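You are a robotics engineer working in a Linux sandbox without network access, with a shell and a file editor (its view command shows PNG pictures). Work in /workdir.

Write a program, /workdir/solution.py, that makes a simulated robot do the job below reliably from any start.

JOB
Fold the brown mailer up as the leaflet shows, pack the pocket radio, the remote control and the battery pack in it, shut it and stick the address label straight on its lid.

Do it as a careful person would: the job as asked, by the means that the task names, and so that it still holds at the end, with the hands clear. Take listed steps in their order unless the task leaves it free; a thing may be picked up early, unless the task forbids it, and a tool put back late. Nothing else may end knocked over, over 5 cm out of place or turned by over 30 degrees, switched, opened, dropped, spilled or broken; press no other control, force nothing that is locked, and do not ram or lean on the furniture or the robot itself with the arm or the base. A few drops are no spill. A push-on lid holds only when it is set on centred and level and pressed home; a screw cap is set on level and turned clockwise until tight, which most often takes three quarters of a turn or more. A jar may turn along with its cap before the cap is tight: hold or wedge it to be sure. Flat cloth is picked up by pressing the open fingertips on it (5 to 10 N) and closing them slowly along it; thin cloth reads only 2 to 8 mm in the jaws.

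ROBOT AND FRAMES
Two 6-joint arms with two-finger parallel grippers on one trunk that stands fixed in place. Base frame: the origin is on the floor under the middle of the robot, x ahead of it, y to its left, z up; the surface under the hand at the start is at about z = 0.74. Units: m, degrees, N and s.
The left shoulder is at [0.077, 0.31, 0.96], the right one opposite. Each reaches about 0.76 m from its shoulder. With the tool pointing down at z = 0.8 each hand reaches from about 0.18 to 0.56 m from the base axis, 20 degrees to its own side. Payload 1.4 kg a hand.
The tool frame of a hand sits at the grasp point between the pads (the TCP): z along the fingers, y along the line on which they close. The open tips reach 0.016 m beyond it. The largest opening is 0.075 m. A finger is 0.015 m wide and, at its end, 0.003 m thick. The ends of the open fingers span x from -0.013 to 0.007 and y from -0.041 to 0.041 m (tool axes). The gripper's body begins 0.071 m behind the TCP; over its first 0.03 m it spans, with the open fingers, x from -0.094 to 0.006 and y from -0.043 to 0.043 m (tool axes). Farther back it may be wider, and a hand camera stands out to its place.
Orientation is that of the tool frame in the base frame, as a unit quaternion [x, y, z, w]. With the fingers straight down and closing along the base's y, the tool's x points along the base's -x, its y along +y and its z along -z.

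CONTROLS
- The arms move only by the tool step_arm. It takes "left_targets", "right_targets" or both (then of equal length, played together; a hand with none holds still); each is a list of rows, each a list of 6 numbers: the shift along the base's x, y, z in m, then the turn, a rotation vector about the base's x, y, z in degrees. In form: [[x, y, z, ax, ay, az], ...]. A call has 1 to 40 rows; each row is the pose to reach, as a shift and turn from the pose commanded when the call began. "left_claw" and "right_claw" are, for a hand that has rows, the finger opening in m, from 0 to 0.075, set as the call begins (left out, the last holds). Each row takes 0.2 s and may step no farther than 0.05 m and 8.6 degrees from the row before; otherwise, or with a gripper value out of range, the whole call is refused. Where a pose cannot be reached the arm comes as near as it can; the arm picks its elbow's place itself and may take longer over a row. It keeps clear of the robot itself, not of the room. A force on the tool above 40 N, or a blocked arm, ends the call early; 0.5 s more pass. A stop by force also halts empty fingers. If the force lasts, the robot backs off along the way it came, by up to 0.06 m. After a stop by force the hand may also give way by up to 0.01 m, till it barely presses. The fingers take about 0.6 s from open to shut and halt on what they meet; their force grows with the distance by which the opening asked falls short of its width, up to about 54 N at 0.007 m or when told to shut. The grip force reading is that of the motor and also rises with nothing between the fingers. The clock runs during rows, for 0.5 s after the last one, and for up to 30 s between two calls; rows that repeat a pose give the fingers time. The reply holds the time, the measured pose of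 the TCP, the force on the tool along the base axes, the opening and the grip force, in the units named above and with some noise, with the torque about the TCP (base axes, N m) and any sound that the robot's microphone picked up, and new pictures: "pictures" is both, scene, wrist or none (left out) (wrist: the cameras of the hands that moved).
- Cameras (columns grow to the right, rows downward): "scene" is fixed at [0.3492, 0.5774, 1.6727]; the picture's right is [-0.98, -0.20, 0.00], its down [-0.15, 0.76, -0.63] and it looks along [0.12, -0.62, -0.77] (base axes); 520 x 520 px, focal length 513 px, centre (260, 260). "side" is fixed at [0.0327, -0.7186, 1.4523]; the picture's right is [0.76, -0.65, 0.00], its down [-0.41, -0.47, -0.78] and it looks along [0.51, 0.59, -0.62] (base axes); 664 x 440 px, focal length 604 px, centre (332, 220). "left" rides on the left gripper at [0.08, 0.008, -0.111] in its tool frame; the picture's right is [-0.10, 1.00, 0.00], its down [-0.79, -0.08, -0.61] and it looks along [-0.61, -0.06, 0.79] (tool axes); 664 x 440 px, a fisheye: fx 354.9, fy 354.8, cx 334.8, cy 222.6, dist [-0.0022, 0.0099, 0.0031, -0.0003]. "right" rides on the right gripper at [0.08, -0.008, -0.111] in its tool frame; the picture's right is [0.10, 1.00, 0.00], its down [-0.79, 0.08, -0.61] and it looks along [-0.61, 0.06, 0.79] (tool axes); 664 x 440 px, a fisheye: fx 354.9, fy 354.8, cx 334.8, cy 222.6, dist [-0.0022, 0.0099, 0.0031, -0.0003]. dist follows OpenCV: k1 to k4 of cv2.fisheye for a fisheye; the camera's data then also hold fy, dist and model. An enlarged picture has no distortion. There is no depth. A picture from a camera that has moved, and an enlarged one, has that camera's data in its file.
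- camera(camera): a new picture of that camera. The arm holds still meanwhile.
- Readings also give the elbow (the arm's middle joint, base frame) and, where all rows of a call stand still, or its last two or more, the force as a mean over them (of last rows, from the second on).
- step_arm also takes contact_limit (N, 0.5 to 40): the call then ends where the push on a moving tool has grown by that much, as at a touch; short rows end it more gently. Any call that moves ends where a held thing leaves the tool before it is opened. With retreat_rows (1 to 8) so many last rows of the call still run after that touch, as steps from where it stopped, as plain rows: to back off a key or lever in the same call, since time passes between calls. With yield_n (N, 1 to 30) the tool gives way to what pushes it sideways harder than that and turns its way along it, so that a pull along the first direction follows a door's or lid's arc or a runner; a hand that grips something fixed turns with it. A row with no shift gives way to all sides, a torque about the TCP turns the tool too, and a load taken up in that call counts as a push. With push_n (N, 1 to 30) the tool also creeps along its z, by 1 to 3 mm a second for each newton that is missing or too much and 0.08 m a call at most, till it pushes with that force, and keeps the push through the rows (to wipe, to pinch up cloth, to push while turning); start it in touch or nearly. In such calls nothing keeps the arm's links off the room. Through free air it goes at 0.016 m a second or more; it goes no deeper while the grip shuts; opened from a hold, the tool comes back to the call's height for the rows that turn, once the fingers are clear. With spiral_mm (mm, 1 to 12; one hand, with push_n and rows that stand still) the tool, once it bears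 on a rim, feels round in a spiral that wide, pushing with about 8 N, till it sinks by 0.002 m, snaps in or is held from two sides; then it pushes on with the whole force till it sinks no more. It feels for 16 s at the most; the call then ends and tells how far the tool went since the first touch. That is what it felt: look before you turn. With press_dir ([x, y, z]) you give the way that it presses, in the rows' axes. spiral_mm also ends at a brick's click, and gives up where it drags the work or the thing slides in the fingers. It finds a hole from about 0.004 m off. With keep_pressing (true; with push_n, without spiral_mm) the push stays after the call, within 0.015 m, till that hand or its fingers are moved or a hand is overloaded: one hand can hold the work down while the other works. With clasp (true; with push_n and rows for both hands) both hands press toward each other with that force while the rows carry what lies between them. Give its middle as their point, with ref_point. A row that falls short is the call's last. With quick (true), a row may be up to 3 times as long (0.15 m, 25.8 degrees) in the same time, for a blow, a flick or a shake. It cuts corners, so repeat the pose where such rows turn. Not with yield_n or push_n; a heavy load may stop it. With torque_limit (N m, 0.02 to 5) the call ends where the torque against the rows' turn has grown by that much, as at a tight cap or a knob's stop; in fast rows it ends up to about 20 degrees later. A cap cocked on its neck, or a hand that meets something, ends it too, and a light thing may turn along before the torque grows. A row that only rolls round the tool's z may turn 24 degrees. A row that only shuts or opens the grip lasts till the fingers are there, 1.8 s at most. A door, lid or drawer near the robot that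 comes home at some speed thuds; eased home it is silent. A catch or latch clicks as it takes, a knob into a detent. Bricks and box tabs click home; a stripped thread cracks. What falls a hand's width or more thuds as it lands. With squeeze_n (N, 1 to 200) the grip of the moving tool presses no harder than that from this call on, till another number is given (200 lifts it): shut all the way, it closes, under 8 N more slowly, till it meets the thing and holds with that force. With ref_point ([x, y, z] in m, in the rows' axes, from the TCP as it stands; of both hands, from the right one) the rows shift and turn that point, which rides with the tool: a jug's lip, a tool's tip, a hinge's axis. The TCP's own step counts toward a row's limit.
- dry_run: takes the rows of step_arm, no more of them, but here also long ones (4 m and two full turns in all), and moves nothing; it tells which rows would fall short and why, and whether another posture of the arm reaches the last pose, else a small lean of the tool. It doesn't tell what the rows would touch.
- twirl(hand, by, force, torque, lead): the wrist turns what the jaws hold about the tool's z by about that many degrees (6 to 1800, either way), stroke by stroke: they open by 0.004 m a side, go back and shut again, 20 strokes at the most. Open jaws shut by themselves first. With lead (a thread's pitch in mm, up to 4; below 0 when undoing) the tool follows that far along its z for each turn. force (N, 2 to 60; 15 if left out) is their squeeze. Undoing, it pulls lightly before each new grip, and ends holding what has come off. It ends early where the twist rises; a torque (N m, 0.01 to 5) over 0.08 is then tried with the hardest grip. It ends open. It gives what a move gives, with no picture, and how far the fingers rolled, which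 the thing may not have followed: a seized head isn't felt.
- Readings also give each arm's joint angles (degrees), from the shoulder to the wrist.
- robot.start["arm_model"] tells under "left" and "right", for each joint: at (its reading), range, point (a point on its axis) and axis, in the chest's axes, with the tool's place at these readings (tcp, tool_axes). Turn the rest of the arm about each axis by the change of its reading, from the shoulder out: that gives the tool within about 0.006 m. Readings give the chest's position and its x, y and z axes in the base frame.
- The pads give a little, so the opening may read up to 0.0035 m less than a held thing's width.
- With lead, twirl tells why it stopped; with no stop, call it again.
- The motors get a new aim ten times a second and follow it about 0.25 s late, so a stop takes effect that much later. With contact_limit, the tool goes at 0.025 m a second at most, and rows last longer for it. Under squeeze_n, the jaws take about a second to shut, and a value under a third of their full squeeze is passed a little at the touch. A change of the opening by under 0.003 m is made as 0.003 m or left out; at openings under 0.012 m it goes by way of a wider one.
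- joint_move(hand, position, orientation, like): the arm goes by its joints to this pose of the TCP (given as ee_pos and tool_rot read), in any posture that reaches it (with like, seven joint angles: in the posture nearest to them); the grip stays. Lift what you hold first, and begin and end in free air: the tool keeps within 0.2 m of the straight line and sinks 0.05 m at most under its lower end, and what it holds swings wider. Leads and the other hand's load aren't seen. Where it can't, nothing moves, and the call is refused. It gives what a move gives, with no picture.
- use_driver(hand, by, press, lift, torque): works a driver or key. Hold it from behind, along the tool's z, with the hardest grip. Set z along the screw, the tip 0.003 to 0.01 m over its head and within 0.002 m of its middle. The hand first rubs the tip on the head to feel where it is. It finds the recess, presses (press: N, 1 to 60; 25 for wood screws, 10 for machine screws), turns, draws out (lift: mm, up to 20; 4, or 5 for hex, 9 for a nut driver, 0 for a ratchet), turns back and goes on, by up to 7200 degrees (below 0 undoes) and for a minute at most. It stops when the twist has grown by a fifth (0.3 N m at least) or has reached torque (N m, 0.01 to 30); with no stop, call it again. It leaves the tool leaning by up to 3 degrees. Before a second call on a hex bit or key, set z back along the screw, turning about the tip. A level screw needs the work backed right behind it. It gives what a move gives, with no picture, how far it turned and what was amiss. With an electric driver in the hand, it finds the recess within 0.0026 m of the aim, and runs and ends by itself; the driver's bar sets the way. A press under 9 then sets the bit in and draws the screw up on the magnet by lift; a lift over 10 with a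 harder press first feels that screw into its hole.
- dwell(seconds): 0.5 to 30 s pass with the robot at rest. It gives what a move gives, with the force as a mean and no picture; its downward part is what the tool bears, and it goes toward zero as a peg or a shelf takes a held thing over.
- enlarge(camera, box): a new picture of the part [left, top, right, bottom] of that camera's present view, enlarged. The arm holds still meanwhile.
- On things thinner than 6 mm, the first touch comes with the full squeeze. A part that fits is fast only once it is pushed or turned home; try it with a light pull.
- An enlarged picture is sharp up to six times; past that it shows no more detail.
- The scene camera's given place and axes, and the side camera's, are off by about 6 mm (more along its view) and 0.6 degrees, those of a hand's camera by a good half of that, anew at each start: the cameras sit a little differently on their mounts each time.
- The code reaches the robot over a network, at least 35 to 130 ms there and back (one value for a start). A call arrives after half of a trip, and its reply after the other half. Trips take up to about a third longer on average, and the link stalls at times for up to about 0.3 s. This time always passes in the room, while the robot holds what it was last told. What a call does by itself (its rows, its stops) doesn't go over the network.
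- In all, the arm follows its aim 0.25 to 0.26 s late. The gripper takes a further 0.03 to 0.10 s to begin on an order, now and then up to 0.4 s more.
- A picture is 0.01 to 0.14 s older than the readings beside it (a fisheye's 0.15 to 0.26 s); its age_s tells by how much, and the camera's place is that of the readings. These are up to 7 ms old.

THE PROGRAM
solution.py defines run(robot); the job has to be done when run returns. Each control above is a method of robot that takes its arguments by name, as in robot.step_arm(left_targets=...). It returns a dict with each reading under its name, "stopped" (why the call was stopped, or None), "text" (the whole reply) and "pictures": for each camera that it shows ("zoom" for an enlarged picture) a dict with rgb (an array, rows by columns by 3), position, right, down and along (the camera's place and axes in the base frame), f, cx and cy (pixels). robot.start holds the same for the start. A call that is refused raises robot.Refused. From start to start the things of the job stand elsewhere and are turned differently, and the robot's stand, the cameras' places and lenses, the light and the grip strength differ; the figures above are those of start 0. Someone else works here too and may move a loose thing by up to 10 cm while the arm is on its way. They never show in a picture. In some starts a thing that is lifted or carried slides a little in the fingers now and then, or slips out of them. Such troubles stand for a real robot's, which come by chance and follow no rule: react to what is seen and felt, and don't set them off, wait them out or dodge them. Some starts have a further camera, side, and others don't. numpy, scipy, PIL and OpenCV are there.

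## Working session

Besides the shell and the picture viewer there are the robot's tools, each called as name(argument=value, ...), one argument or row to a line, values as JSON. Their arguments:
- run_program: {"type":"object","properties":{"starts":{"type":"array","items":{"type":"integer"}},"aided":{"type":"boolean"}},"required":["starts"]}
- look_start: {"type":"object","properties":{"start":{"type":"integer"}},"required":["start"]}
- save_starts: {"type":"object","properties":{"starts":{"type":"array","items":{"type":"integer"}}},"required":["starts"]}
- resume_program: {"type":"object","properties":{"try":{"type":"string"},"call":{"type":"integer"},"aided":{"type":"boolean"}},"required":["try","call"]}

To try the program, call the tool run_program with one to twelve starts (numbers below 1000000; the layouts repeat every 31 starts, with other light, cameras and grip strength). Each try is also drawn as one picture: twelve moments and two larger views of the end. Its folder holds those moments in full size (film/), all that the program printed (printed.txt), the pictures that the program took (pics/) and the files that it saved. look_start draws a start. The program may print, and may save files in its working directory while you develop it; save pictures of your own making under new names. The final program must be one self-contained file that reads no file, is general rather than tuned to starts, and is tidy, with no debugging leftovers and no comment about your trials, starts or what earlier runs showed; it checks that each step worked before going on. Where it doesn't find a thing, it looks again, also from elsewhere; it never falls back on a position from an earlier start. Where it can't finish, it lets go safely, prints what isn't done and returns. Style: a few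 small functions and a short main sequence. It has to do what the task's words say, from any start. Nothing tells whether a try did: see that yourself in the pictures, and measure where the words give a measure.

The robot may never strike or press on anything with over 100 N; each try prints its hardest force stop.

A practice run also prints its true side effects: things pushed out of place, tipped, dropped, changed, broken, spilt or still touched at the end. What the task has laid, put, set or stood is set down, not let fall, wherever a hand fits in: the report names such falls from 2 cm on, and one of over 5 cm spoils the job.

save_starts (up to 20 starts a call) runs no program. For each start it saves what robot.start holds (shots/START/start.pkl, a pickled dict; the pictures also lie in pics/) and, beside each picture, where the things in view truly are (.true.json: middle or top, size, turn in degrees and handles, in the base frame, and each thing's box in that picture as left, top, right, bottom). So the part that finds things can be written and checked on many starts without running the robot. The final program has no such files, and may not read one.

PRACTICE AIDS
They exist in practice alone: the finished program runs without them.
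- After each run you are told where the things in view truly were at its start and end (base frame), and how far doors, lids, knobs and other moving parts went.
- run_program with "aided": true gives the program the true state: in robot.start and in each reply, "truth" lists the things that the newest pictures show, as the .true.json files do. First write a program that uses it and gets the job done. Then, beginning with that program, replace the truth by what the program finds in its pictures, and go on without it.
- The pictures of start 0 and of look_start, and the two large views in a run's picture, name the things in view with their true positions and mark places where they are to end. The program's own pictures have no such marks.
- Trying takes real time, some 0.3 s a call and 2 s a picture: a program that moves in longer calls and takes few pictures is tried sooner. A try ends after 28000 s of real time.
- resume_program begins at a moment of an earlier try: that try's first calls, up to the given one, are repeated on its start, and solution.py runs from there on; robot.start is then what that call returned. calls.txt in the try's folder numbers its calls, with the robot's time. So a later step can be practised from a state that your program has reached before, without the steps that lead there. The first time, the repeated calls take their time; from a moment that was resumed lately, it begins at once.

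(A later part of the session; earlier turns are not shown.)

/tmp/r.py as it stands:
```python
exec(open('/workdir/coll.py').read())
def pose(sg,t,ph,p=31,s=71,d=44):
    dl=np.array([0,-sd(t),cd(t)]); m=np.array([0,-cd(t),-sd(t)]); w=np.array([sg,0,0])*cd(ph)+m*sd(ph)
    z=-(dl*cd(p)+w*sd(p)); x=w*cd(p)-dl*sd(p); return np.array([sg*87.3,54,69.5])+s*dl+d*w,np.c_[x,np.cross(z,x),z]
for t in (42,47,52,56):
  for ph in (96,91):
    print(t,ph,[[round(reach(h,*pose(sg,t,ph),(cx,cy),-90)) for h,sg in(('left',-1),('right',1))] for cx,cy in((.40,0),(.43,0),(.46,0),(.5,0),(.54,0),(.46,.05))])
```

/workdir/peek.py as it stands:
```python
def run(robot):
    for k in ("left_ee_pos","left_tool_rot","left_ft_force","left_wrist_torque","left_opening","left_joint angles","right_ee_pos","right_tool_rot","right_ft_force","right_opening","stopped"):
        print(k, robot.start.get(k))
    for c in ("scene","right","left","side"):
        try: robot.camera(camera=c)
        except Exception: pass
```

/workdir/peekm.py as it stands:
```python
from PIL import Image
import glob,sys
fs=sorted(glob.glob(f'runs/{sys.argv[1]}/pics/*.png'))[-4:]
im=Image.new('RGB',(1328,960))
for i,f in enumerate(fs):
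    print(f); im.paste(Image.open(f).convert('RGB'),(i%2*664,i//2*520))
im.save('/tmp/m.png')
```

```bash
cd /workdir; cat src/p1_arms.py
```

```text
"""Fold a mailer, pack three things in it, shut it and stick the label on.

Lengths are in mm, angles in degrees, forces in N. The mailer's own frame has
X to the robot's right, Y toward the lid and its origin under the middle of the base.
"""
import re
from collections import namedtuple
from contextlib import suppress
from copy import deepcopy
from functools import partial
from itertools import accumulate, product

import cv2
import numpy as np
from scipy.spatial import ConvexHull
from scipy.spatial.transform import Rotation

TABLE = 740.0
X, Y, Z = np.eye(3)


class Trouble(Exception):
    """A move or a step did not go as planned."""


# ---------------------------------------------------------------- geometry

def sin(a):
    return np.sin(np.radians(a))


def cos(a):
    return np.cos(np.radians(a))


def vec(*v):
    return np.array(v, float)


def rot(v):
    return Rotation.from_rotvec(v, degrees=True).as_matrix()


def turn_of(R):
    return Rotation.from_matrix(R).as_rotvec(degrees=True)


def spin(axis, a):
    """Rotation by a about the coordinate axis 0, 1 or 2."""
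    R, i, j = np.eye(3), (axis + 1) % 3, (axis + 2) % 3
    R[i, i] = R[j, j] = cos(a)
    R[j, i], R[i, j] = sin(a), -sin(a)
    return R


def axes(z, y):
    """Tool axes with the fingers along z, closing as nearly along y as they can."""
    z = z / np.linalg.norm(z)
    x = np.cross(y, z)
    x /= np.linalg.norm(x)
    return np.c_[x, np.cross(z, x), z]


def closing_x(side, lean=0, pitch=0):
    """Fingers close along X, camera toward the robot; the hand leans out to its side."""
    return spin(1, side * lean) @ axes(-Z, -X) @ spin(1, pitch)


def closing_y(side, roll=0, pitch=0):
    """Fingers close along Y, camera toward the side; the hand rolls back to the robot."""
    return spin(0, roll) @ axes(-Z, -side * Y) @ spin(1, pitch)


def pointing(side, slant, bearing, y):
    """Fingers slanting toward a bearing: 0 is inward from that side, 90 is along Y."""
    return axes(vec(-side * sin(slant) * cos(bearing), sin(slant) * sin(bearing), -cos(slant)), y)


class Aim(namedtuple("Aim", "tip axes load")):
    """Place of the fingertips' middle, the tool's axes, and the force and torque to exert."""

    def slack(self):
        return self._replace(load=np.zeros(6))

    def shifted(self, by):
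        return Aim(self.tip + by, self.axes, np.zeros(6))


class Place:
    """A frame that lies level, at a point of the base frame."""

    def __init__(self, x, y, yaw, z=TABLE):
        self.pose, self.origin, self.axes = vec(x, y, yaw), vec(x, y, z), spin(2, yaw)

    def base(self, points):
        return np.asarray(points) @ self.axes.T + self.origin

    def local(self, points):
        return (np.asarray(points) - self.origin) @ self.axes

    def aim(self, point, tool, force=(0, 0, 0), torque=(0, 0, 0), at=(0, 0, 0)):
        """Aim that puts the tool's point `at` on `point` and exerts the load there."""
        R, force = self.axes @ tool, self.axes @ force
        lever = R @ at
        torque = self.axes @ torque + np.cross(lever, force) / 1e3
        return Aim(self.base(point) - lever, R, np.r_[force, torque])


# ---------------------------------------------------------------- arms

JOINT_RANGE = np.array([[-148, 173], [-88, 118], [2, 175], [-88, 88], [2, 178], [-118, 118]])
STIFFNESS = vec(80, 80, 80, 20, 12, 10)           # N m / rad
FRICTION = vec(.41, .6, .48, .35, .4, .3)         # how far a link trails its command
PLAY = vec(.19, 0, 0, 0, 0, 0)                    # the part of that which the readings miss
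SAG = vec(0, .2, .15, 2.85, 0, 0)                 # unread bending under the arm's weight
MOST_OFFSET = .086                                # m along any axis; with much more, the arm counts as blocked
UPPER, FORE, WRIST, CRANK = 264.0, 252.2, 73.9, 13.76
HAND = vec(44.4, 0, 182.2)                        # from the wrist to the fingertips
TIP = vec(0, 0, 16)                               # from the TCP to the fingertips
SHORTFALL = r"short by ([\d.]+) m and ([\d.]+) degrees"


def weight(q):
    """Relative load of gravity on each joint."""
    wrist = sin(q[1] + q[2] + q[3]) * (.07 + .1 * sin(q[4]))
    elbow = wrist + .45 * sin(q[1] + q[2] - CRANK)
    return vec(0, elbow + .75 * sin(q[1]), elbow, wrist, 0, 0)


class Arm:
    """One arm: its kinematics, its calibration and what it was last told."""

    def __init__(self, name, start):
        self.name, self.side = name, 1 if name == "right" else -1
        self.shoulder = vec(60, -300 * self.side, 960)
        self.offset, self.shift, self.sag = np.zeros(6), np.zeros(3), SAG
        self.mounting, self.lead = np.zeros(6), np.zeros(6)
        self.take(start)
        self.forget()

    def take(self, reply):
        R = Rotation.from_quat(reply[self.name + "_tool_rot"]).as_matrix()
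        self.read = np.array(reply[self.name + "_ee_pos"]) * 1e3 + R @ TIP, R
        self.q = self.inverse(*self.read) - PLAY * self.lead / FRICTION
        self.opening = reply[self.name + "_opening"] * 1e3
        self.strain = np.linalg.norm(reply[self.name + "_ft_force"])

    def forget(self):
        """Start afresh from the pose that is read."""
        self.told, self.lead = self.read, np.zeros(6)
        self.aim = Aim(*self.pose(), np.zeros(6))

    def trim(self):
        """Make good how far a hand that rests in free air has drifted from its aim."""
        tip, R = self.pose()
        shift, turn = tip - self.aim.tip, turn_of(R @ self.aim.axes.T)
        self.told = (self.told[0] + shift * np.interp(np.linalg.norm(shift), (3, 4, 12), (0, .5, .9)),
                     rot(turn * np.interp(np.linalg.norm(turn), (2, 5), (0, .8))) @ self.told[1])

    def links(self, q):
        """Origins and axes of the shoulder, elbow, forearm's end, wrist and fingertips."""
        R = spin(2, self.side * q[0])
        chain = [(self.shoulder + 20 * R[:, 0], R)]
        for angle, length in ((q[1], UPPER), (q[2] - CRANK, FORE), (q[3] + CRANK, WRIST)):
            R = R @ spin(1, angle)
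            chain.append((chain[-1][0] + length * R[:, 2], R))
        R = R @ spin(0, self.side * (q[4] - 90)) @ spin(2, self.side * q[5])
        return chain + [(chain[-1][0] + R @ HAND, R)]

    def inverse(self, tip, R):
        """Joint angles for a pose; where the arm is too short, its elbow is straight."""
        w, z = tip - R @ HAND - self.shoulder, R[:, 2]
        azimuth = np.degrees(np.arctan2(w[1], w[0]))
        out, across = spin(2, azimuth).T[:2]
        pitch = np.degrees(np.arctan2(z @ out, z[2])) % 360
        a, c = w @ out - 20 - WRIST * sin(pitch), w[2] - WRIST * cos(pitch)
        k = np.clip((a * a + c * c - UPPER ** 2 - FORE ** 2) / (2 * UPPER * FORE), -1, 1)
        bend = np.degrees(np.arccos(k))
        lift = np.degrees(np.arctan2(a, c) - np.arctan2(FORE * sin(bend), UPPER + FORE * k))
        y = np.cross(sin(pitch) * Z - cos(pitch) * out, z)
        roll = np.degrees(np.arctan2(R[:, 1] @ np.cross(z, y), R[:, 1] @ y))
        swing = 90 - self.side * np.degrees(np.arcsin(z @ across))
        return vec(self.side * azimuth, lift, bend + CRANK, pitch - lift - bend - CRANK, swing, self.side * roll)

    def bent(self, q):
        return q + self.offset + self.sag * weight(q)

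    def pose(self, q=None):
        """True pose of the fingertips at these readings."""
        tip, R = self.links(self.bent(self.q if q is None else q))[-1]
        return tip + self.shift, R

    def point(self, at=(0, 0, 0)):
        tip, R = self.pose()
        return tip + R @ at

    def joints(self, aim):
        """Readings at which the fingertips are truly at the aim."""
        q = self.inverse(aim.tip - self.shift, aim.axes) - self.offset
        return q - self.sag * weight(q)

    def margin(self, *aims):
        """How far the joints stay from their limits, and the elbow from straight."""
        q = np.array([self.joints(aim) for aim in aims])
        room = np.min([q - JOINT_RANGE[:, 0], JOINT_RANGE[:, 1] - q, np.tile(q[:, 2:3] - 20, 6)])
        return room if room > -2 else -99

    def swing(self, goal, count):
        """Aims on the way to a goal, with all joints turning evenly."""
        between = np.linspace(self.joints(self.aim), self.joints(goal), count + 1)[1:-1]
        return [Aim(*self.pose(q), np.zeros(6)) for q in between] + [goal]

    def jacobian(self, q):
        """Motion of the fingertips (m, rad) per radian of each joint."""
        shoulder, elbow, forearm, wrist, (tip, R) = self.links(q)
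        hinge = shoulder[1][:, 1]
        lines = ((self.shoulder, self.side * Z), (shoulder[0], hinge), (elbow[0], hinge), (forearm[0], hinge),
                 (wrist[0], self.side * wrist[1][:, 0]), (wrist[0], self.side * R[:, 2]))
        return np.array([np.r_[np.cross(axis, tip - point) / 1e3, axis] for point, axis in lines]).T

    def force(self):
        """Force that the fingertips exert, from how far the soft joints give."""
        give = np.radians(self.inverse(*self.told) - self.q - .7 * self.lead)
        scale = 1 / (FRICTION * STIFFNESS)
        return np.linalg.lstsq(self.jacobian(self.q)[:3].T * scale[:, None], STIFFNESS * give * scale, rcond=None)[0]

    def command(self, aim):
        """Pose to tell the arm so that, for all its friction and give, it meets the aim."""
        if self.margin(aim) < .5:
            raise Trouble(f"the {self.name} arm can't reach {aim.tip.round()}")
        q = self.joints(aim)
        self.lead = np.clip(self.lead + 3 * (q - self.joints(self.aim)), -FRICTION, FRICTION)
        self.aim = aim
        give = self.lead + np.degrees(self.jacobian(q).T @ aim.load / STIFFNESS)
        for _ in range(2):
            give /= max(1, np.abs(row(self.links(q)[-1], self.links(q + give)[-1])[:3]).max() / MOST_OFFSET)
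        return self.links(np.clip(q + give, *(JOINT_RANGE + (-1, 1)).T))[-1]


def row_count(a, b, step, turn):
    sizes = (np.linalg.norm(b.tip - a.tip) / step, np.linalg.norm(turn_of(b.axes @ a.axes.T)) / turn,
             np.linalg.norm(b.load - a.load) / 5, 1)
    return int(np.ceil(max(sizes) - 1e-6))


def blend(a, b, t):
    return Aim(a.tip + t * (b.tip - a.tip), rot(t * turn_of(b.axes @ a.axes.T)) @ a.axes,
               a.load + t * (b.load - a.load))


def row(start, pose):
    """A row of step_arm: the TCP's shift and turn from one pose of the fingertips to another."""
    shift = pose[0] - pose[1] @ TIP - start[0] + start[1] @ TIP
    return [*map(float, shift / 1e3), *map(float, turn_of(pose[1] @ start[1].T))]


def within_row(last, pose):
    """The pose, or as much of the way to it as one row may go."""
    shift, turn = np.split(vec(*row(last, pose)), 2)
    share = 1 / max(1, np.linalg.norm(shift) / .048, np.linalg.norm(turn) / 8.4)
    return last[0] + share * (pose[0] - last[0]), rot(share * turn) @ last[1]


class Robot:
    """Both arms, moved together along lists of aims."""

    def __init__(self, link):
        self.link, self.clicks = link, 0
        self.left, self.right = self.arms = Arm("left", link.start), Arm("right", link.start)

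    def other(self, arm):
        return self.left if arm is self.right else self.right

    def move(self, paths, claw=None, squeeze=None, step=36, turn=7, rest=0):
        """Run each arm through its aims, in step; claw is an opening, or one for each arm."""
        rows = {arm: [] for arm in paths}
        for i in range(max(map(len, paths.values()))):
            legs = {arm: (rows[arm][-1] if rows[arm] else arm.aim, path[min(i, len(path) - 1)])
                    for arm, path in paths.items()}
            n = max(row_count(*leg, step, turn) for leg in legs.values())
            for arm, leg in legs.items():
                rows[arm] += [blend(*leg, k / n) for k in range(1, n + 1)]
        claws = claw if isinstance(claw, dict) else {} if claw is None else dict.fromkeys(paths, claw)
        options = {arm.name + "_claw": float(np.clip(width, 0, 75)) / 1e3 for arm, width in claws.items()}
        if squeeze:
            options["squeeze_n"] = squeeze
        rows = {arm: path + path[-1:] * rest for arm, path in rows.items()}
        for first in range(0, max(map(len, rows.values())), 40):
            self.play({arm: path[first:first + 40] for arm, path in rows.items()}, options)

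    def play(self, rows, options):
        before = {arm: (arm.aim, arm.lead) for arm in rows}
        try:
            poses = {arm: [*accumulate(map(arm.command, path), within_row, initial=arm.told)][1:] for arm, path in rows.items()}
            targets = {arm.name + "_targets": [row(arm.told, pose) for pose in poses[arm]] for arm in rows}
            reply = self.link.step_arm(**targets, **options)
        except (Trouble, self.link.Refused) as error:
            for arm in rows:
                arm.aim, arm.lead = before[arm]
            raise Trouble(str(error)) from None
        self.clicks += str(reply.get("heard")).count("click")
        for arm in self.arms:
            arm.take(reply)
        for arm in rows:
            arm.told = poses[arm][-1]
        for arm in self.arms if reply["stopped"] else ():
            arm.forget()
        short = [f"out of reach by {m} m and {a} degrees" for m, a in re.findall(SHORTFALL, reply["text"])
                 if float(m) > .006 or float(a) > 6]
        shifted = re.search(r"row (\d+).*left the tool", reply["stopped"] or "")
        if shifted:
            self.move({arm: path[int(shifted[1]) - 1:] for arm, path in rows.items()})
        elif reply["stopped"] or short:
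            raise Trouble(reply["stopped"] or short[0])

    def go(self, arm, *aims, **options):
        self.move({arm: list(aims) or [arm.aim]}, **options)

    def both(self, path, **options):
        self.move({arm: path(arm) for arm in self.arms}, **options)

    def travel(self, goals, **options):
        """Swing arms through free air by their joints, which keeps every pose in reach."""
        for arm, goal in goals.items():
            if arm.margin(goal) < .5:
                raise Trouble(f"the {arm.name} arm can't reach {goal.tip.round()}")
        count = max(row_count(arm.aim.slack(), goal, 34, 6.5) for arm, goal in goals.items())
        self.move({arm: arm.swing(goal, count) for arm, goal in goals.items()}, **{"step": 40, "turn": 7.5, **options})
        for arm in goals:
            arm.trim()
```

```bash
cd /workdir; cat src/p2_eyes.py
```

```text
# ---------------------------------------------------------------- shapes

def rectangle(length, width):
    return [(a * length / 2, b * width / 2) for a, b in ((-1, -1), (1, -1), (1, 1), (-1, 1))]


def mailer_panels():
    """Each panel's parent, a point and the direction of its hinge, and its outline when flat."""
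    def both_halves(half):
        return half + [(-x, y) for x, y in half[::-1]]

    ear = [(95, 57), (142, 57.5), (145, 60), (145, 104), (120, 119), (95, 120)]
    panels = {
        "base": (None, (0, 0), (1, 0), rectangle(196.6, 108)),
        "front": ("base", (0, -54), (-1, 0), both_halves([(3, -112), (7, -114.5), (10, -121.5), (95, -121.5), (95, -54)])),
        "back": ("base", (0, 54), (1, 0), both_halves([(95, 54), (95, 122.2)])),
        "lid": ("back", (0, 122.2), (1, 0), both_halves([(87.3, 122.2), (87.3, 227.4)])),
        "flap": ("lid", (0, 227.4), (1, 0), both_halves([(83, 227.4), (83, 271), (80.5, 280), (74, 286.5), (65, 289)]))}
    right = {
        "front ear": ("front", 95, [(x, -y) for x, y in ear]),
        "back ear": ("back", 95, ear),
        "outer": ("base", 98.3, [(98.3, -55), (166.3, -55), (166.3, 55), (98.3, 55)]),
        "top": ("outer", 166.3, [(166.3, -51.5), (173.1, -51.5), (173.1, 51.5), (166.3, 51.5)]),
        "inner": ("top", 173.1, [(173.1, -51.5), (240, -48.5), (240, 48.5), (173.1, 51.5)]),
        "wing": ("lid", 87.3, [(87.3, 125), (104, 128.5), (120, 138), (135, 151.5), (147, 168), (147, 199), (87.3, 219.5)])}
    for (name, (parent, hinge, outline)), (word, s) in product(right.items(), (("left", -1), ("right", 1))):
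        panels[f"{word} {name}"] = (parent if parent in panels else f"{word} {parent}", (s * hinge, 0), (0, -s),
                                    [(s * x, y) for x, y in outline])
    return panels


def state_at(pose):
    return dict(zip(("x", "y", "yaw"), map(float, pose)))


class Sheet:
    """Hinged panels of one tint; its state is its place and the angle of each fold."""

    def __init__(self, tint, panels, height, thickness=0.0):
        self.tint, self.panels, self.height, self.thickness = tint, panels, height, thickness
        self.state = dict.fromkeys(["x", "y", "z", "yaw", *panels], 0.0)
        self.doubt, self.yaws, self.least_match = {}, (-180, 0), .3
        samples = []
        for k, (*_, outline) in enumerate(panels.values()):
            for a, b in zip(np.array(outline), np.roll(outline, -1, 0)):
                length = np.linalg.norm(b - a)
                samples += [(k, *(a + t * (b - a)), 0, *(b - a) / length, 0)
                            for t in np.linspace(0, 1, int(length / 6) + 2)[:-1]]
        self.owner, self.points, self.along = np.split(np.array(samples), [1, 4], 1)
        self.owner = self.owner.ravel().astype(int)

    @classmethod
    def plain(cls, tint, length, width, height, thickness=0):
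        return cls(tint, {"face": (None, (0, 0), (1, 0), rectangle(length, width))}, height, thickness)

    @property
    def place(self):
        return Place(self.state["x"], self.state["y"], self.state["yaw"], TABLE + self.state["z"])

    def put(self, x, y, yaw):
        self.state.update(x=x, y=y, z=0.0, yaw=yaw)
        return self.place

    def posed(self, state, points=None):
        """Points round all panels in the base frame, with the axes of the panel of each."""
        frames = {None: (spin(2, state["yaw"]), vec(state["x"], state["y"], TABLE + self.height + state["z"]))}
        for name, (parent, hinge, (a, b), _) in self.panels.items():
            R, origin = frames[parent]
            folded = R @ spin(abs(b), (a + b) * state[name])
            frames[name] = folded, origin + (R - folded) @ vec(*hinge, 0)
        R, origin = (np.array([frames[name][i] for name in self.panels])[self.owner] for i in (0, 1))
        return np.einsum("nij,nj->ni", R, self.points if points is None else points) + origin, R

    def draw(self, pixels, shape):
        mask = np.zeros(shape, np.uint8)
        for k in range(len(self.panels)):
            cv2.fillPoly(mask, [np.round((pixels[self.owner == k] - .5) * 8).astype(np.int32)], 1, shift=3)
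        return mask


def block(low, high):
    return np.array(list(product(*zip(low, high))), float)


def hulls(arm, q, opening):
    """Corners of convex parts round an arm: fingers, rail, motor, camera, wrist and forearm."""
    _, elbow, forearm, wrist, hand = arm.links(arm.bent(q))
    finger = np.r_[block((-7, -1, 1), (7, 4, 1)), block((-93, -1, -70), (7, 24, -70))] + Y * opening / 2
    parts = [(hand, finger), (hand, finger * vec(1, -1, 1)), (hand, block((-97, -50, -101), (8, 50, -72))),
             (hand, block((-74, -30, -215), (-14, 30, -100))), (hand, block((-18, -22, -152), (96, 22, -116))),
             (wrist, block((-94, -32, -32), (32, 32, 32))), (forearm, block((-34, -38, -34), (34, 38, 74))),
             (elbow, block((-34, -34, -40), (34, 34, FORE)))]
    return [corners @ R.T + origin + arm.shift for (origin, R), corners in parts]


def clearance(arm, aim, opening, points):
    """About how far an arm at an aim stays from all these points."""
    if arm.margin(aim) < 0:
        return -99
    faces = [ConvexHull(part).equations for part in hulls(arm, arm.joints(aim), opening)]
    return min((points @ planes[:, :3].T + planes[:, 3]).max(1).min() for planes in faces)


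# ---------------------------------------------------------------- pictures

CHROMA = {"brown": (.145, .23), "red": (.85, .03), "blue": (-.42, -.47)}    # log R/G, log G/B, against the table


def sample(image, pixels):
    x, y = (pixels - .5).astype(np.float32).reshape(len(pixels), -1, 2).transpose(2, 0, 1)
    return cv2.remap(image, x, y, cv2.INTER_LINEAR).reshape(pixels.shape[:-1])


def disc(radius):
    return cv2.getStructuringElement(cv2.MORPH_ELLIPSE, (2 * int(radius) + 1,) * 2)


class View:
    """A picture from a hand's camera, and where that camera truly was."""

    def __init__(self, robot, arm, picture=None):
        self.lens = picture or robot.link.camera(camera=arm.name)["pictures"][arm.name]
        self.arm, self.q = arm, arm.q
        (tip, R), other = arm.read, robot.other(arm)
        self.mount = (R.T @ (np.array(self.lens["position"]) * 1e3 - tip),
                      R.T @ np.array([self.lens[key] for key in ("right", "down", "along")]).T)
        logs = np.log(cv2.GaussianBlur(self.lens["rgb"].astype(np.float32), (0, 0), .9) + 8)
        self.light, self.chroma = logs.mean(-1), logs[..., :2] - logs[..., 1:]
        grey = (abs(self.chroma - (.03, .06)) < (.1, .11)).all(-1) & (self.light > 4.4)
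        self.chroma -= np.median(self.chroma[grey], 0) if grey.any() else 0
        self.in_way = (arm, arm.q, arm.opening, 3), (other, other.q, other.opening, None)
        self.locate()
        self.hide_arms()

    def hide_arms(self):
        """Mark the pixels that the robot's own parts may cover."""
        self.clear = np.pad(np.ones_like(self.light)[1:-1, 1:-1], 1)
        for arm, q, opening, count in self.in_way:
            for part in hulls(arm, q, opening)[:count]:
                points = np.linspace(part[:, None], part[None], 7).reshape(-1, 3)
                points = points[(points - self.position) @ self.axes[:, 2] > 0]
                if len(points):
                    cv2.fillConvexPoly(self.clear, cv2.convexHull(self.project(points).astype(np.int32)), 0)
        self.clear = cv2.erode(self.clear, disc(6))

    def locate(self):
        tip, R = self.arm.pose(self.q)
        self.position = tip + R @ (self.mount[0] + self.arm.mounting[:3])
        self.axes, self.nudge = R @ rot(self.arm.mounting[3:]) @ self.mount[1], np.zeros(6)

    def project(self, points):
        seen = (points - self.position - self.nudge[:3]) @ (self.axes @ rot(self.nudge[3:]))
        radius = np.linalg.norm(seen[..., :2], axis=-1, keepdims=True) + 1e-9
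        angle = np.minimum(np.arctan2(radius, seen[..., 2:]), 1.7)
        angle *= np.polyval([*self.lens["dist"][::-1], 1], angle ** 2)
        return seen[..., :2] * angle / radius * (self.lens["f"], self.lens["fy"]) + (self.lens["cx"], self.lens["cy"])

    def tint(self, name):
        """How much each pixel looks like that colour, from 0 to 1."""
        if name == "keys":
            ground = cv2.morphologyEx(self.light, cv2.MORPH_CLOSE, disc(9))
            return np.clip((ground - self.light) / .4 - .1, 0, 1) * (ground > 3.7) * (1 - cv2.dilate(self.tint("red"), disc(3)))
        if name == "white":
            light = cv2.morphologyEx(self.light, cv2.MORPH_CLOSE, disc(5))
            return np.clip((np.exp(light) - 50) / 130, 0, 1) * (1 - self.tint("brown"))
        a, b = vec(*CHROMA[name]) / np.sum(np.square(CHROMA[name]))
        along, across = self.chroma @ np.float32([a, b]), self.chroma @ np.float32([-b, a])
        return np.clip(np.minimum(along, 3.5 - 1.5 * along) - np.maximum(0, 3 * abs(across) - .75), 0, 1)

    def borders(self, sheet, state):
        """Pixels round a sheet's panels, the directions across their borders, and which ones show."""
        points, R = sheet.posed(state)
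        pixels = self.project(points)
        out = (self.project(points + np.einsum("nij,nj->ni", R, sheet.along)) - pixels) @ [[0, 1], [-1, 0]]
        size = np.linalg.norm(out, axis=1)
        return pixels, out / (size[:, None] + 1e-9), (size > .25) & (sample(self.clear, pixels) > .5)

    def contrast(self, sheet, state, name):
        """How clearly the brightness steps along the border of one panel."""
        pixels, out, shown = (part[sheet.owner == list(sheet.panels).index(name)] for part in self.borders(sheet, state))
        profile = sample(self.light, pixels[:, None] + np.arange(-4, 5)[:, None] * out[:, None])
        return np.where(shown, np.minimum(abs(profile[:, 3:] - profile[:, :-3]).max(1), .3), .1).mean()

    def outline(self, sheet, state):
        """Which of a sheet's points lie on its outline here, on which face, and which way is out."""
        (points, R), (pixels, out, shown) = sheet.posed(state), self.borders(sheet, state)
        mask = sheet.draw(pixels, self.light.shape).astype(np.float32)
        covered = sample(mask, pixels[:, None] + vec(-7, -3, 3, 7)[:, None] * out[:, None]) > .5
        ahead, behind = covered[:, 2:].any(1), covered[:, :2].any(1)
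        picks = (ahead != behind) & shown
        out[ahead] *= -1
        face = np.sign(((self.project(points + R[..., 2]) - pixels) * out).sum(1))
        return picks, sheet.points + np.outer(face * sheet.thickness / 2, Z), out

    def edges(self, sheet, state, tint, reach):
        """Look across a sheet's outline for where its tint ends."""
        picks, local, out = self.outline(sheet, state)
        pixels = self.project(sheet.posed(state, local)[0])
        steps = np.arange(-reach - 3, reach + 3.1, .5)
        across = pixels[:, None] + steps[:, None] * out[:, None]
        profile = sample(tint, across)
        drop = (profile[:, :-12] - profile[:, 12:] + profile[:, 4:-8] - profile[:, 8:-4]) / 2
        drop *= sample(self.clear, across[:, 6:-6])
        best = np.argmax(drop * (1 - .3 * abs(steps[6:-6]) / (reach + 3)), 1)
        found = picks & (drop.max(1) > .25)
        return found, local, out[found], (pixels + steps[6:-6][best, None] * out)[found], picks.sum()


def misfit(view, sheet, state, edges):
    found, local, out, pixels, _ = edges
    return ((view.project(sheet.posed(state, local)[0][found]) - pixels) * out).sum(1)


def solve(residual, values, mean, spread, scale):
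    """One round of robust least squares with normal priors; returns the values and their doubt."""
    errors = residual(values)
    slopes = np.array([residual(values + 1e-3 * d) - errors for d in np.diag(spread)]).T * 1e3
    step = np.zeros(len(values))
    for _ in range(5):
        weighted = slopes.T * .25 / (1 + ((errors + slopes @ step) / scale) ** 2)
        covariance = np.linalg.inv(weighted @ slopes + np.eye(len(values)))
        step = covariance @ ((mean - values) / spread - weighted @ errors)
    return values + step * spread, np.sqrt(np.diag(covariance)) * spread


def coverage(sheet, views):
    """A measure of how much of its tint, and how little else, a sheet covers in a given state."""
    gains = [((view.tint(sheet.tint) - .55) * view.clear)[::2, ::2] for view in views]

    def cover(state):
        points = sheet.posed(state)[0]
        return sum((gain * sheet.draw(view.project(points) / 2, gain.shape)).sum() for view, gain in zip(views, gains))

    return cover


def climb(sheet, cover, spread):
    """Move each uncertain value in turn to where the sheet covers best."""
    state = dict(sheet.state)
    for size, name in product((.5, .5, .25, .25, .12, .12), spread):
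        if size * spread[name] > 1:
            trials = [{**state, name: state[name] + k * size * spread[name]} for k in range(-4, 5)]
            state = max(trials, key=lambda s: cover(s) - 12 * ((s[name] - sheet.state[name]) / spread[name]) ** 2)
    return state


def fit(sheet, views, spread, loose=(1.5, .35), reaches=(12, 8, 5, 3)):
    """Set a sheet's state by its outline in the views; returns the share of the outline that fits."""
    tints, n = [view.tint(sheet.tint) for view in views], len(spread)
    sizes = np.r_[list(spread.values()), np.tile(np.repeat(loose, 3), len(views))]
    mean = np.r_[[sheet.state[name] for name in spread], np.zeros(6 * len(views))]
    start = climb(sheet, coverage(sheet, views), spread)
    values = np.r_[[start[name] for name in spread], mean[n:]]

    def apply(values):
        sheet.state.update(zip(spread, map(float, values)))
        for view, nudge in zip(views, values[n:].reshape(-1, 6)):
            view.nudge = nudge

    def residual(values):
        apply(values)
        return np.concatenate([misfit(view, sheet, sheet.state, view.found) for view in views])

    for reach in reaches:
        apply(values)
        for view, tint in zip(views, tints):
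            view.found = view.edges(sheet, sheet.state, tint, reach)
        values, doubts = solve(residual, values, mean, sizes, max(1, reach / 4))
    sheet.doubt.update(zip(spread, doubts))
    return (abs(residual(values)) < 2).sum() / max(20, sum(view.found[-1] for view in views))


def search(sheet, view, low, high, yaws, cell, hidden):
    """Put a flat sheet where it best matches a map of its level; returns the correlation there.

    What the view doesn't show is taken to have the tint `hidden`.
    """
    xs, ys = (np.arange(a, b, cell) for a, b in zip(low, high))
    pixels = view.project(np.stack(np.meshgrid(xs, ys, [TABLE + sheet.height]), -1)[:, :, 0])
    plan = sample(view.clear * (view.tint(sheet.tint) - hidden), pixels)
    size = np.linalg.norm(sheet.points, axis=1).max()
    rim = max(9, size / 6) / cell
    half = int(size / cell + rim) + 2
    scores = []
    for yaw in yaws:
        pixels = sheet.posed(dict.fromkeys(sheet.state, 0) | {"yaw": yaw})[0][:, :2] / cell + half + .5
        mask = cv2.resize(sheet.draw(3 * pixels, (6 * half + 3,) * 2).astype(np.float32), None, None, 1 / 3, 1 / 3, cv2.INTER_AREA)
        window = cv2.dilate(np.ceil(mask), disc(rim))
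        pattern = mask - window * mask.sum() / window.sum()
        match, mean, power = (cv2.filter2D(image, -1, kernel, borderType=cv2.BORDER_CONSTANT) for image, kernel in (
            (plan, pattern / np.sqrt((pattern ** 2).sum() * window.sum())), (plan, window / window.sum()),
            (plan ** 2, window / window.sum())))
        scores.append((*cv2.minMaxLoc(match / np.sqrt(power - mean ** 2 + hidden ** 2))[1::2], yaw))
    score, (i, j), yaw = max(scores)
    sheet.put(xs[i], ys[j], yaw)
    return score
```

```bash
cd /workdir; for d in runs/148_* runs/154_* runs/141_* runs/139_*; do [ -f $d/log.txt ] || continue; echo -n "$(basename $d): "; grep LOOK $d/log.txt | grep -v "steady" | grep -E "overbend_front|fold_side" | sed -E 's/.* (overbend_front|fold_side).* ba=([-0-9]*)>([-0-9]*)\(([-0-9?]*)\).*/\3(\4)/' | tr '\n' ' '; echo -n " | fr "; grep LOOK $d/log.txt | grep -v "steady" | grep -E "overbend_front|fold_side" | sed -E 's/.* fr=([-0-9]*)>([-0-9]*)\(([-0-9?]*)\).*/\3/' | tr '\n' ' '; echo; done; cat dv/r.py dv/w.py dv/all.py
```

```text
148_start201: 53(?) 49(?) 49(?)  | fr ? ? ? 
148_start202: 53(?) 50(?) 50(?)  | fr ? ? 86 
148_start203: 52(?) 49(?) 49(?)  | fr ? ? ? 
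148_start204: 51(?) 48(?) 50(?)  | fr 93 86 ? 
148_start205: 50(?) 47(?) 49(46)  | fr ? ? 87 
148_start206: 52(?) 49(?) 49(?)  | fr ? ? ? 
148_start207: 50(?) 49(?) 49(?)  | fr ? ? ? 
148_start93: 51(?) 48(?) 49(?)  | fr ? ? ? 
148_start95: 51(?) 49(?) 49(?)  | fr ? ? ? 
148_start99: 51(?) 50(?) 48(?)  | fr 96 86 ? 
154_start1018: 49(?) 48(?) 49(46)  | fr ? ? 87 
154_start1026: 51(?) 48(?) 49(?)  | fr ? ? ? 
154_start1029: 55(?) 51(?) 50(?)  | fr 95 87 ? 
154_start1031: 51(?) 49(?) 50(?)  | fr ? ? 86 
154_start1033: 51(?) 50(?) 50(?)  | fr ? ? ? 
154_start1042: 50(?) 48(?) 49(?)  | fr ? ? 86 
141_start100: 52(?) 47(?) 47(?)  | fr ? ? ? 
141_start116: 52(?) 45(?) 46(?)  | fr ? ? ? 
141_start93: 52(?)  | fr ? 
141_start94: 53(?) 47(?) 48(?)  | fr ? ? 86 
141_start95: 52(?)  | fr ? 
141_start97: 51(?) 47(?) 46(?)  | fr 96 86 ? 
141_start98: 53(?) 48(?) 47(?)  | fr ? ? ? 
141_start99: 53(?) 49(?) 48(?)  | fr 96 86 ? 
139_start107: 52(?) 47(?) 47(?)  | fr ? ? ? 
139_start116: 52(?) 47(?) 48(?)  | fr ? ? ? 
139_start117: 52(?) 47(?) 47(?)  | fr ? ? 87 
139_start119: 50(?) 46(?) 48(?)  | fr ? ? 87 
139_start122: 52(?) 47(?) 48(?)  | fr ? ? ? 
139_start123: 51(?) 46(?) 47(?)  | fr ? ? ? 
139_start96: 53(?) 47(?) 48(?)  | fr ? ? ? 
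139_start99: 52(?) 49(?) 47(?)  | fr 93 86 ? 
def run(r):
    job=Job(Link(r)); JOB[:]=[job]
    job.__dict__.update(pickle.loads(pickle.load(open('/workdir/runs/154_start1031/cases.pkl','rb'))[15]['job']),link=job.link)
    job.mailer.put(395,136,-90)
    for arm in job.arms: arm.take(r.start); arm.forget()
    withdraw(job); job.review(*STEPS[fold_right])
    for step in list(STEPS)[3:6]: attempt(job,step); print('done',step.__name__)
_fbe=fold_back_ear
def fold_back_ear(job,arm,more):
    _fbe(job,arm,more); watch(job)
def run(r):
    CAMS[:]=['scene','left','right']; AT[:]=['left back ear','right back ear']
    drive(r,FROM='141',upto=4)
def run(r): drive(r)
```

```bash
cd /workdir; cp peek.py solution.py
```

```text
(no output)
```

resume_program(
  try="156_start1050",
  call=188,
)

```text
start 1050: the program ran to its end; ended at 345 s after 4 calls; force stops 0; side effects: ml box front is still touched; picture: runs/157_start1050/film.png
truly, at the start (base frame, m): brown mailer middle [0.314, 0.035, 0.741], turned -102.0 degrees; pocket radio middle [0.297, 0.339, 0.748], turned -110.0 degrees; brown mailer inside top [0.318, 0.034, 0.743], turned -102.0 degrees; remote control middle [0.382, 0.385, 0.748], turned -90.0 degrees; battery pack middle [0.446, 0.337, 0.748], turned -91.0 degrees; address label middle [0.393, -0.326, 0.815], turned -84.0 degrees; brown mailer front wall middle [0.228, 0.053, 0.741], turned to 0.0 degrees (shut 90.0, open 0.0); brown mailer right outer wall middle [0.286, -0.095, 0.741], turned to -0.0 degrees (shut 90.0, open 0.0); brown mailer right front ear middle [0.204, -0.063, 0.741], turned to -0.0 degrees (shut 90.0, open 0.0); brown mailer right wall top middle [0.278, -0.131, 0.741], turned to 0.0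 degrees (shut 90.0, open 0.0); brown mailer back wall middle [0.4, 0.016, 0.741], turned to -0.0 degrees (shut 90.0, open 0.0); brown mailer right back ear middle [0.373, -0.1, 0.741], turned to 0.0 degrees (shut 90.0, open 0.0); brown mailer left inner wall middle [0.358, 0.237, 0.741], turned to 0.0 degrees (shut 90.0, open 0.0); brown mailer left wall top middle [0.35, 0.201, 0.741], turned to 0.0 degrees (shut 90.0, open 0.0); brown mailer right inner wall middle [0.27, -0.167, 0.741], turned to 0.0 degrees (shut 90.0, open 0.0); brown mailer left front ear middle [0.254, 0.169, 0.741], turned to -0.0 degrees (shut 90.0, open 0.0)
truly, at the end (base frame, m): brown mailer middle [0.364, 0.18, 0.749], turned -88.0 degrees; pocket radio middle [0.288, 0.345, 0.748], turned -119.0 degrees; remote control middle [0.382, 0.385, 0.748], turned -90.0 degrees; battery pack middle [0.446, 0.337, 0.748], turned -91.0 degrees; address label middle [0.393, -0.326, 0.815], turned -84.0 degrees; brown mailer left front ear middle [0.333, 0.276, 0.778], turned to 88.0 degrees (shut 90.0, open 0.0); brown mailer front wall middle [0.313, 0.179, 0.785], turned to 92.6 degrees (shut 90.0, open 0.0); brown mailer left outer wall middle [0.36, 0.305, 0.766], turned to 40.9 degrees (shut 90.0, open 0.0); brown mailer left wall top middle [0.36, 0.334, 0.789], turned to 1.1 degrees (shut 90.0, open 0.0); brown mailer right inner wall middle [0.375, 0.006, 0.83], turned to 1.4 degrees (shut 90.0, open 0.0); brown mailer left back ear middle [0.43, 0.284, 0.778], turned to 78.7 degrees (shut 90.0, open 0.0); brown mailer left inner wall middle [0.36, 0.362, 0.813], turned to 1.1 degrees (shut 90.0, open 0.0); brown mailer right wall top middle [0.373, 0.031, 0.803], turned to 1.3 degrees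 (shut 90.0, open 0.0); brown mailer back wall middle [0.447, 0.184, 0.763], turned to 33.6 degrees (shut 90.0, open 0.0); brown mailer right front ear middle [0.341, 0.084, 0.786], turned to 87.9 degrees (shut 90.0, open 0.0); brown mailer right outer wall middle [0.37, 0.057, 0.777], turned to 42.3 degrees (shut 90.0, open 0.0)
truly, parts that move: brown mailer front wall turns from 90 (shut) to 0 (open) degrees: 0 at the start, -0.5 to 160.8 on the way, 92.6 at the end; brown mailer right outer wall turns from 90 (shut) to 0 (open) degrees: -0 at the start, -0 to 84.7 on the way, 42.3 at the end; brown mailer right front ear turns from 90 (shut) to 0 (open) degrees: -0 at the start, -71.3 to 162.9 on the way, 87.9 at the end; brown mailer right wall top turns from 90 (shut) to 0 (open) degrees: 0 at the start, -0.1 to 9 on the way, 1.3 at the end; brown mailer back wall turns from 90 (shut) to 0 (open) degrees: -0 at the start, -0.1 to 108.6 on the way, 33.6 at the end; brown mailer right back ear turns from 90 (shut) to 0 (open) degrees: 0 at the start, 0 to 146.8 on the way, 84.8 at the end; brown mailer left inner wall turns from 90 (shut) to 0 (open) degrees: 0 at the start, 0 to 11.4 on the way, 1.1 at the end; brown mailer left wall top turns from 90 (shut) to 0 (open) degrees: 0 at the start, -0.1 to 12.2 on the way, 1.1 at the end
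left_ee_pos [0.3137, 0.2352, 0.7839]
left_tool_rot [0.694, 0.686, -0.181, 0.121]
left_ft_force [-2.2, 0.4, 2.9]
left_wrist_torque [0.16, -0.09, 0.04]
left_opening 0.0022
left_joint angles [7.6, 17.9, 0.0, 132.8, 31.1, 64.9, -83.4]
right_ee_pos [0.3558, -0.0492, 0.9209]
right_tool_rot [0.082, 0.927, 0.289, 0.222]
right_ft_force [0.7, -0.6, -2.0]
right_opening 0.0
stopped None
```

```bash
cd /workdir; python3 peekm.py 157_start1050
```

```text
runs/157_start1050/pics/224_scene.png
runs/157_start1050/pics/225_right.png
runs/157_start1050/pics/226_left.png
runs/157_start1050/pics/227_side.png
```

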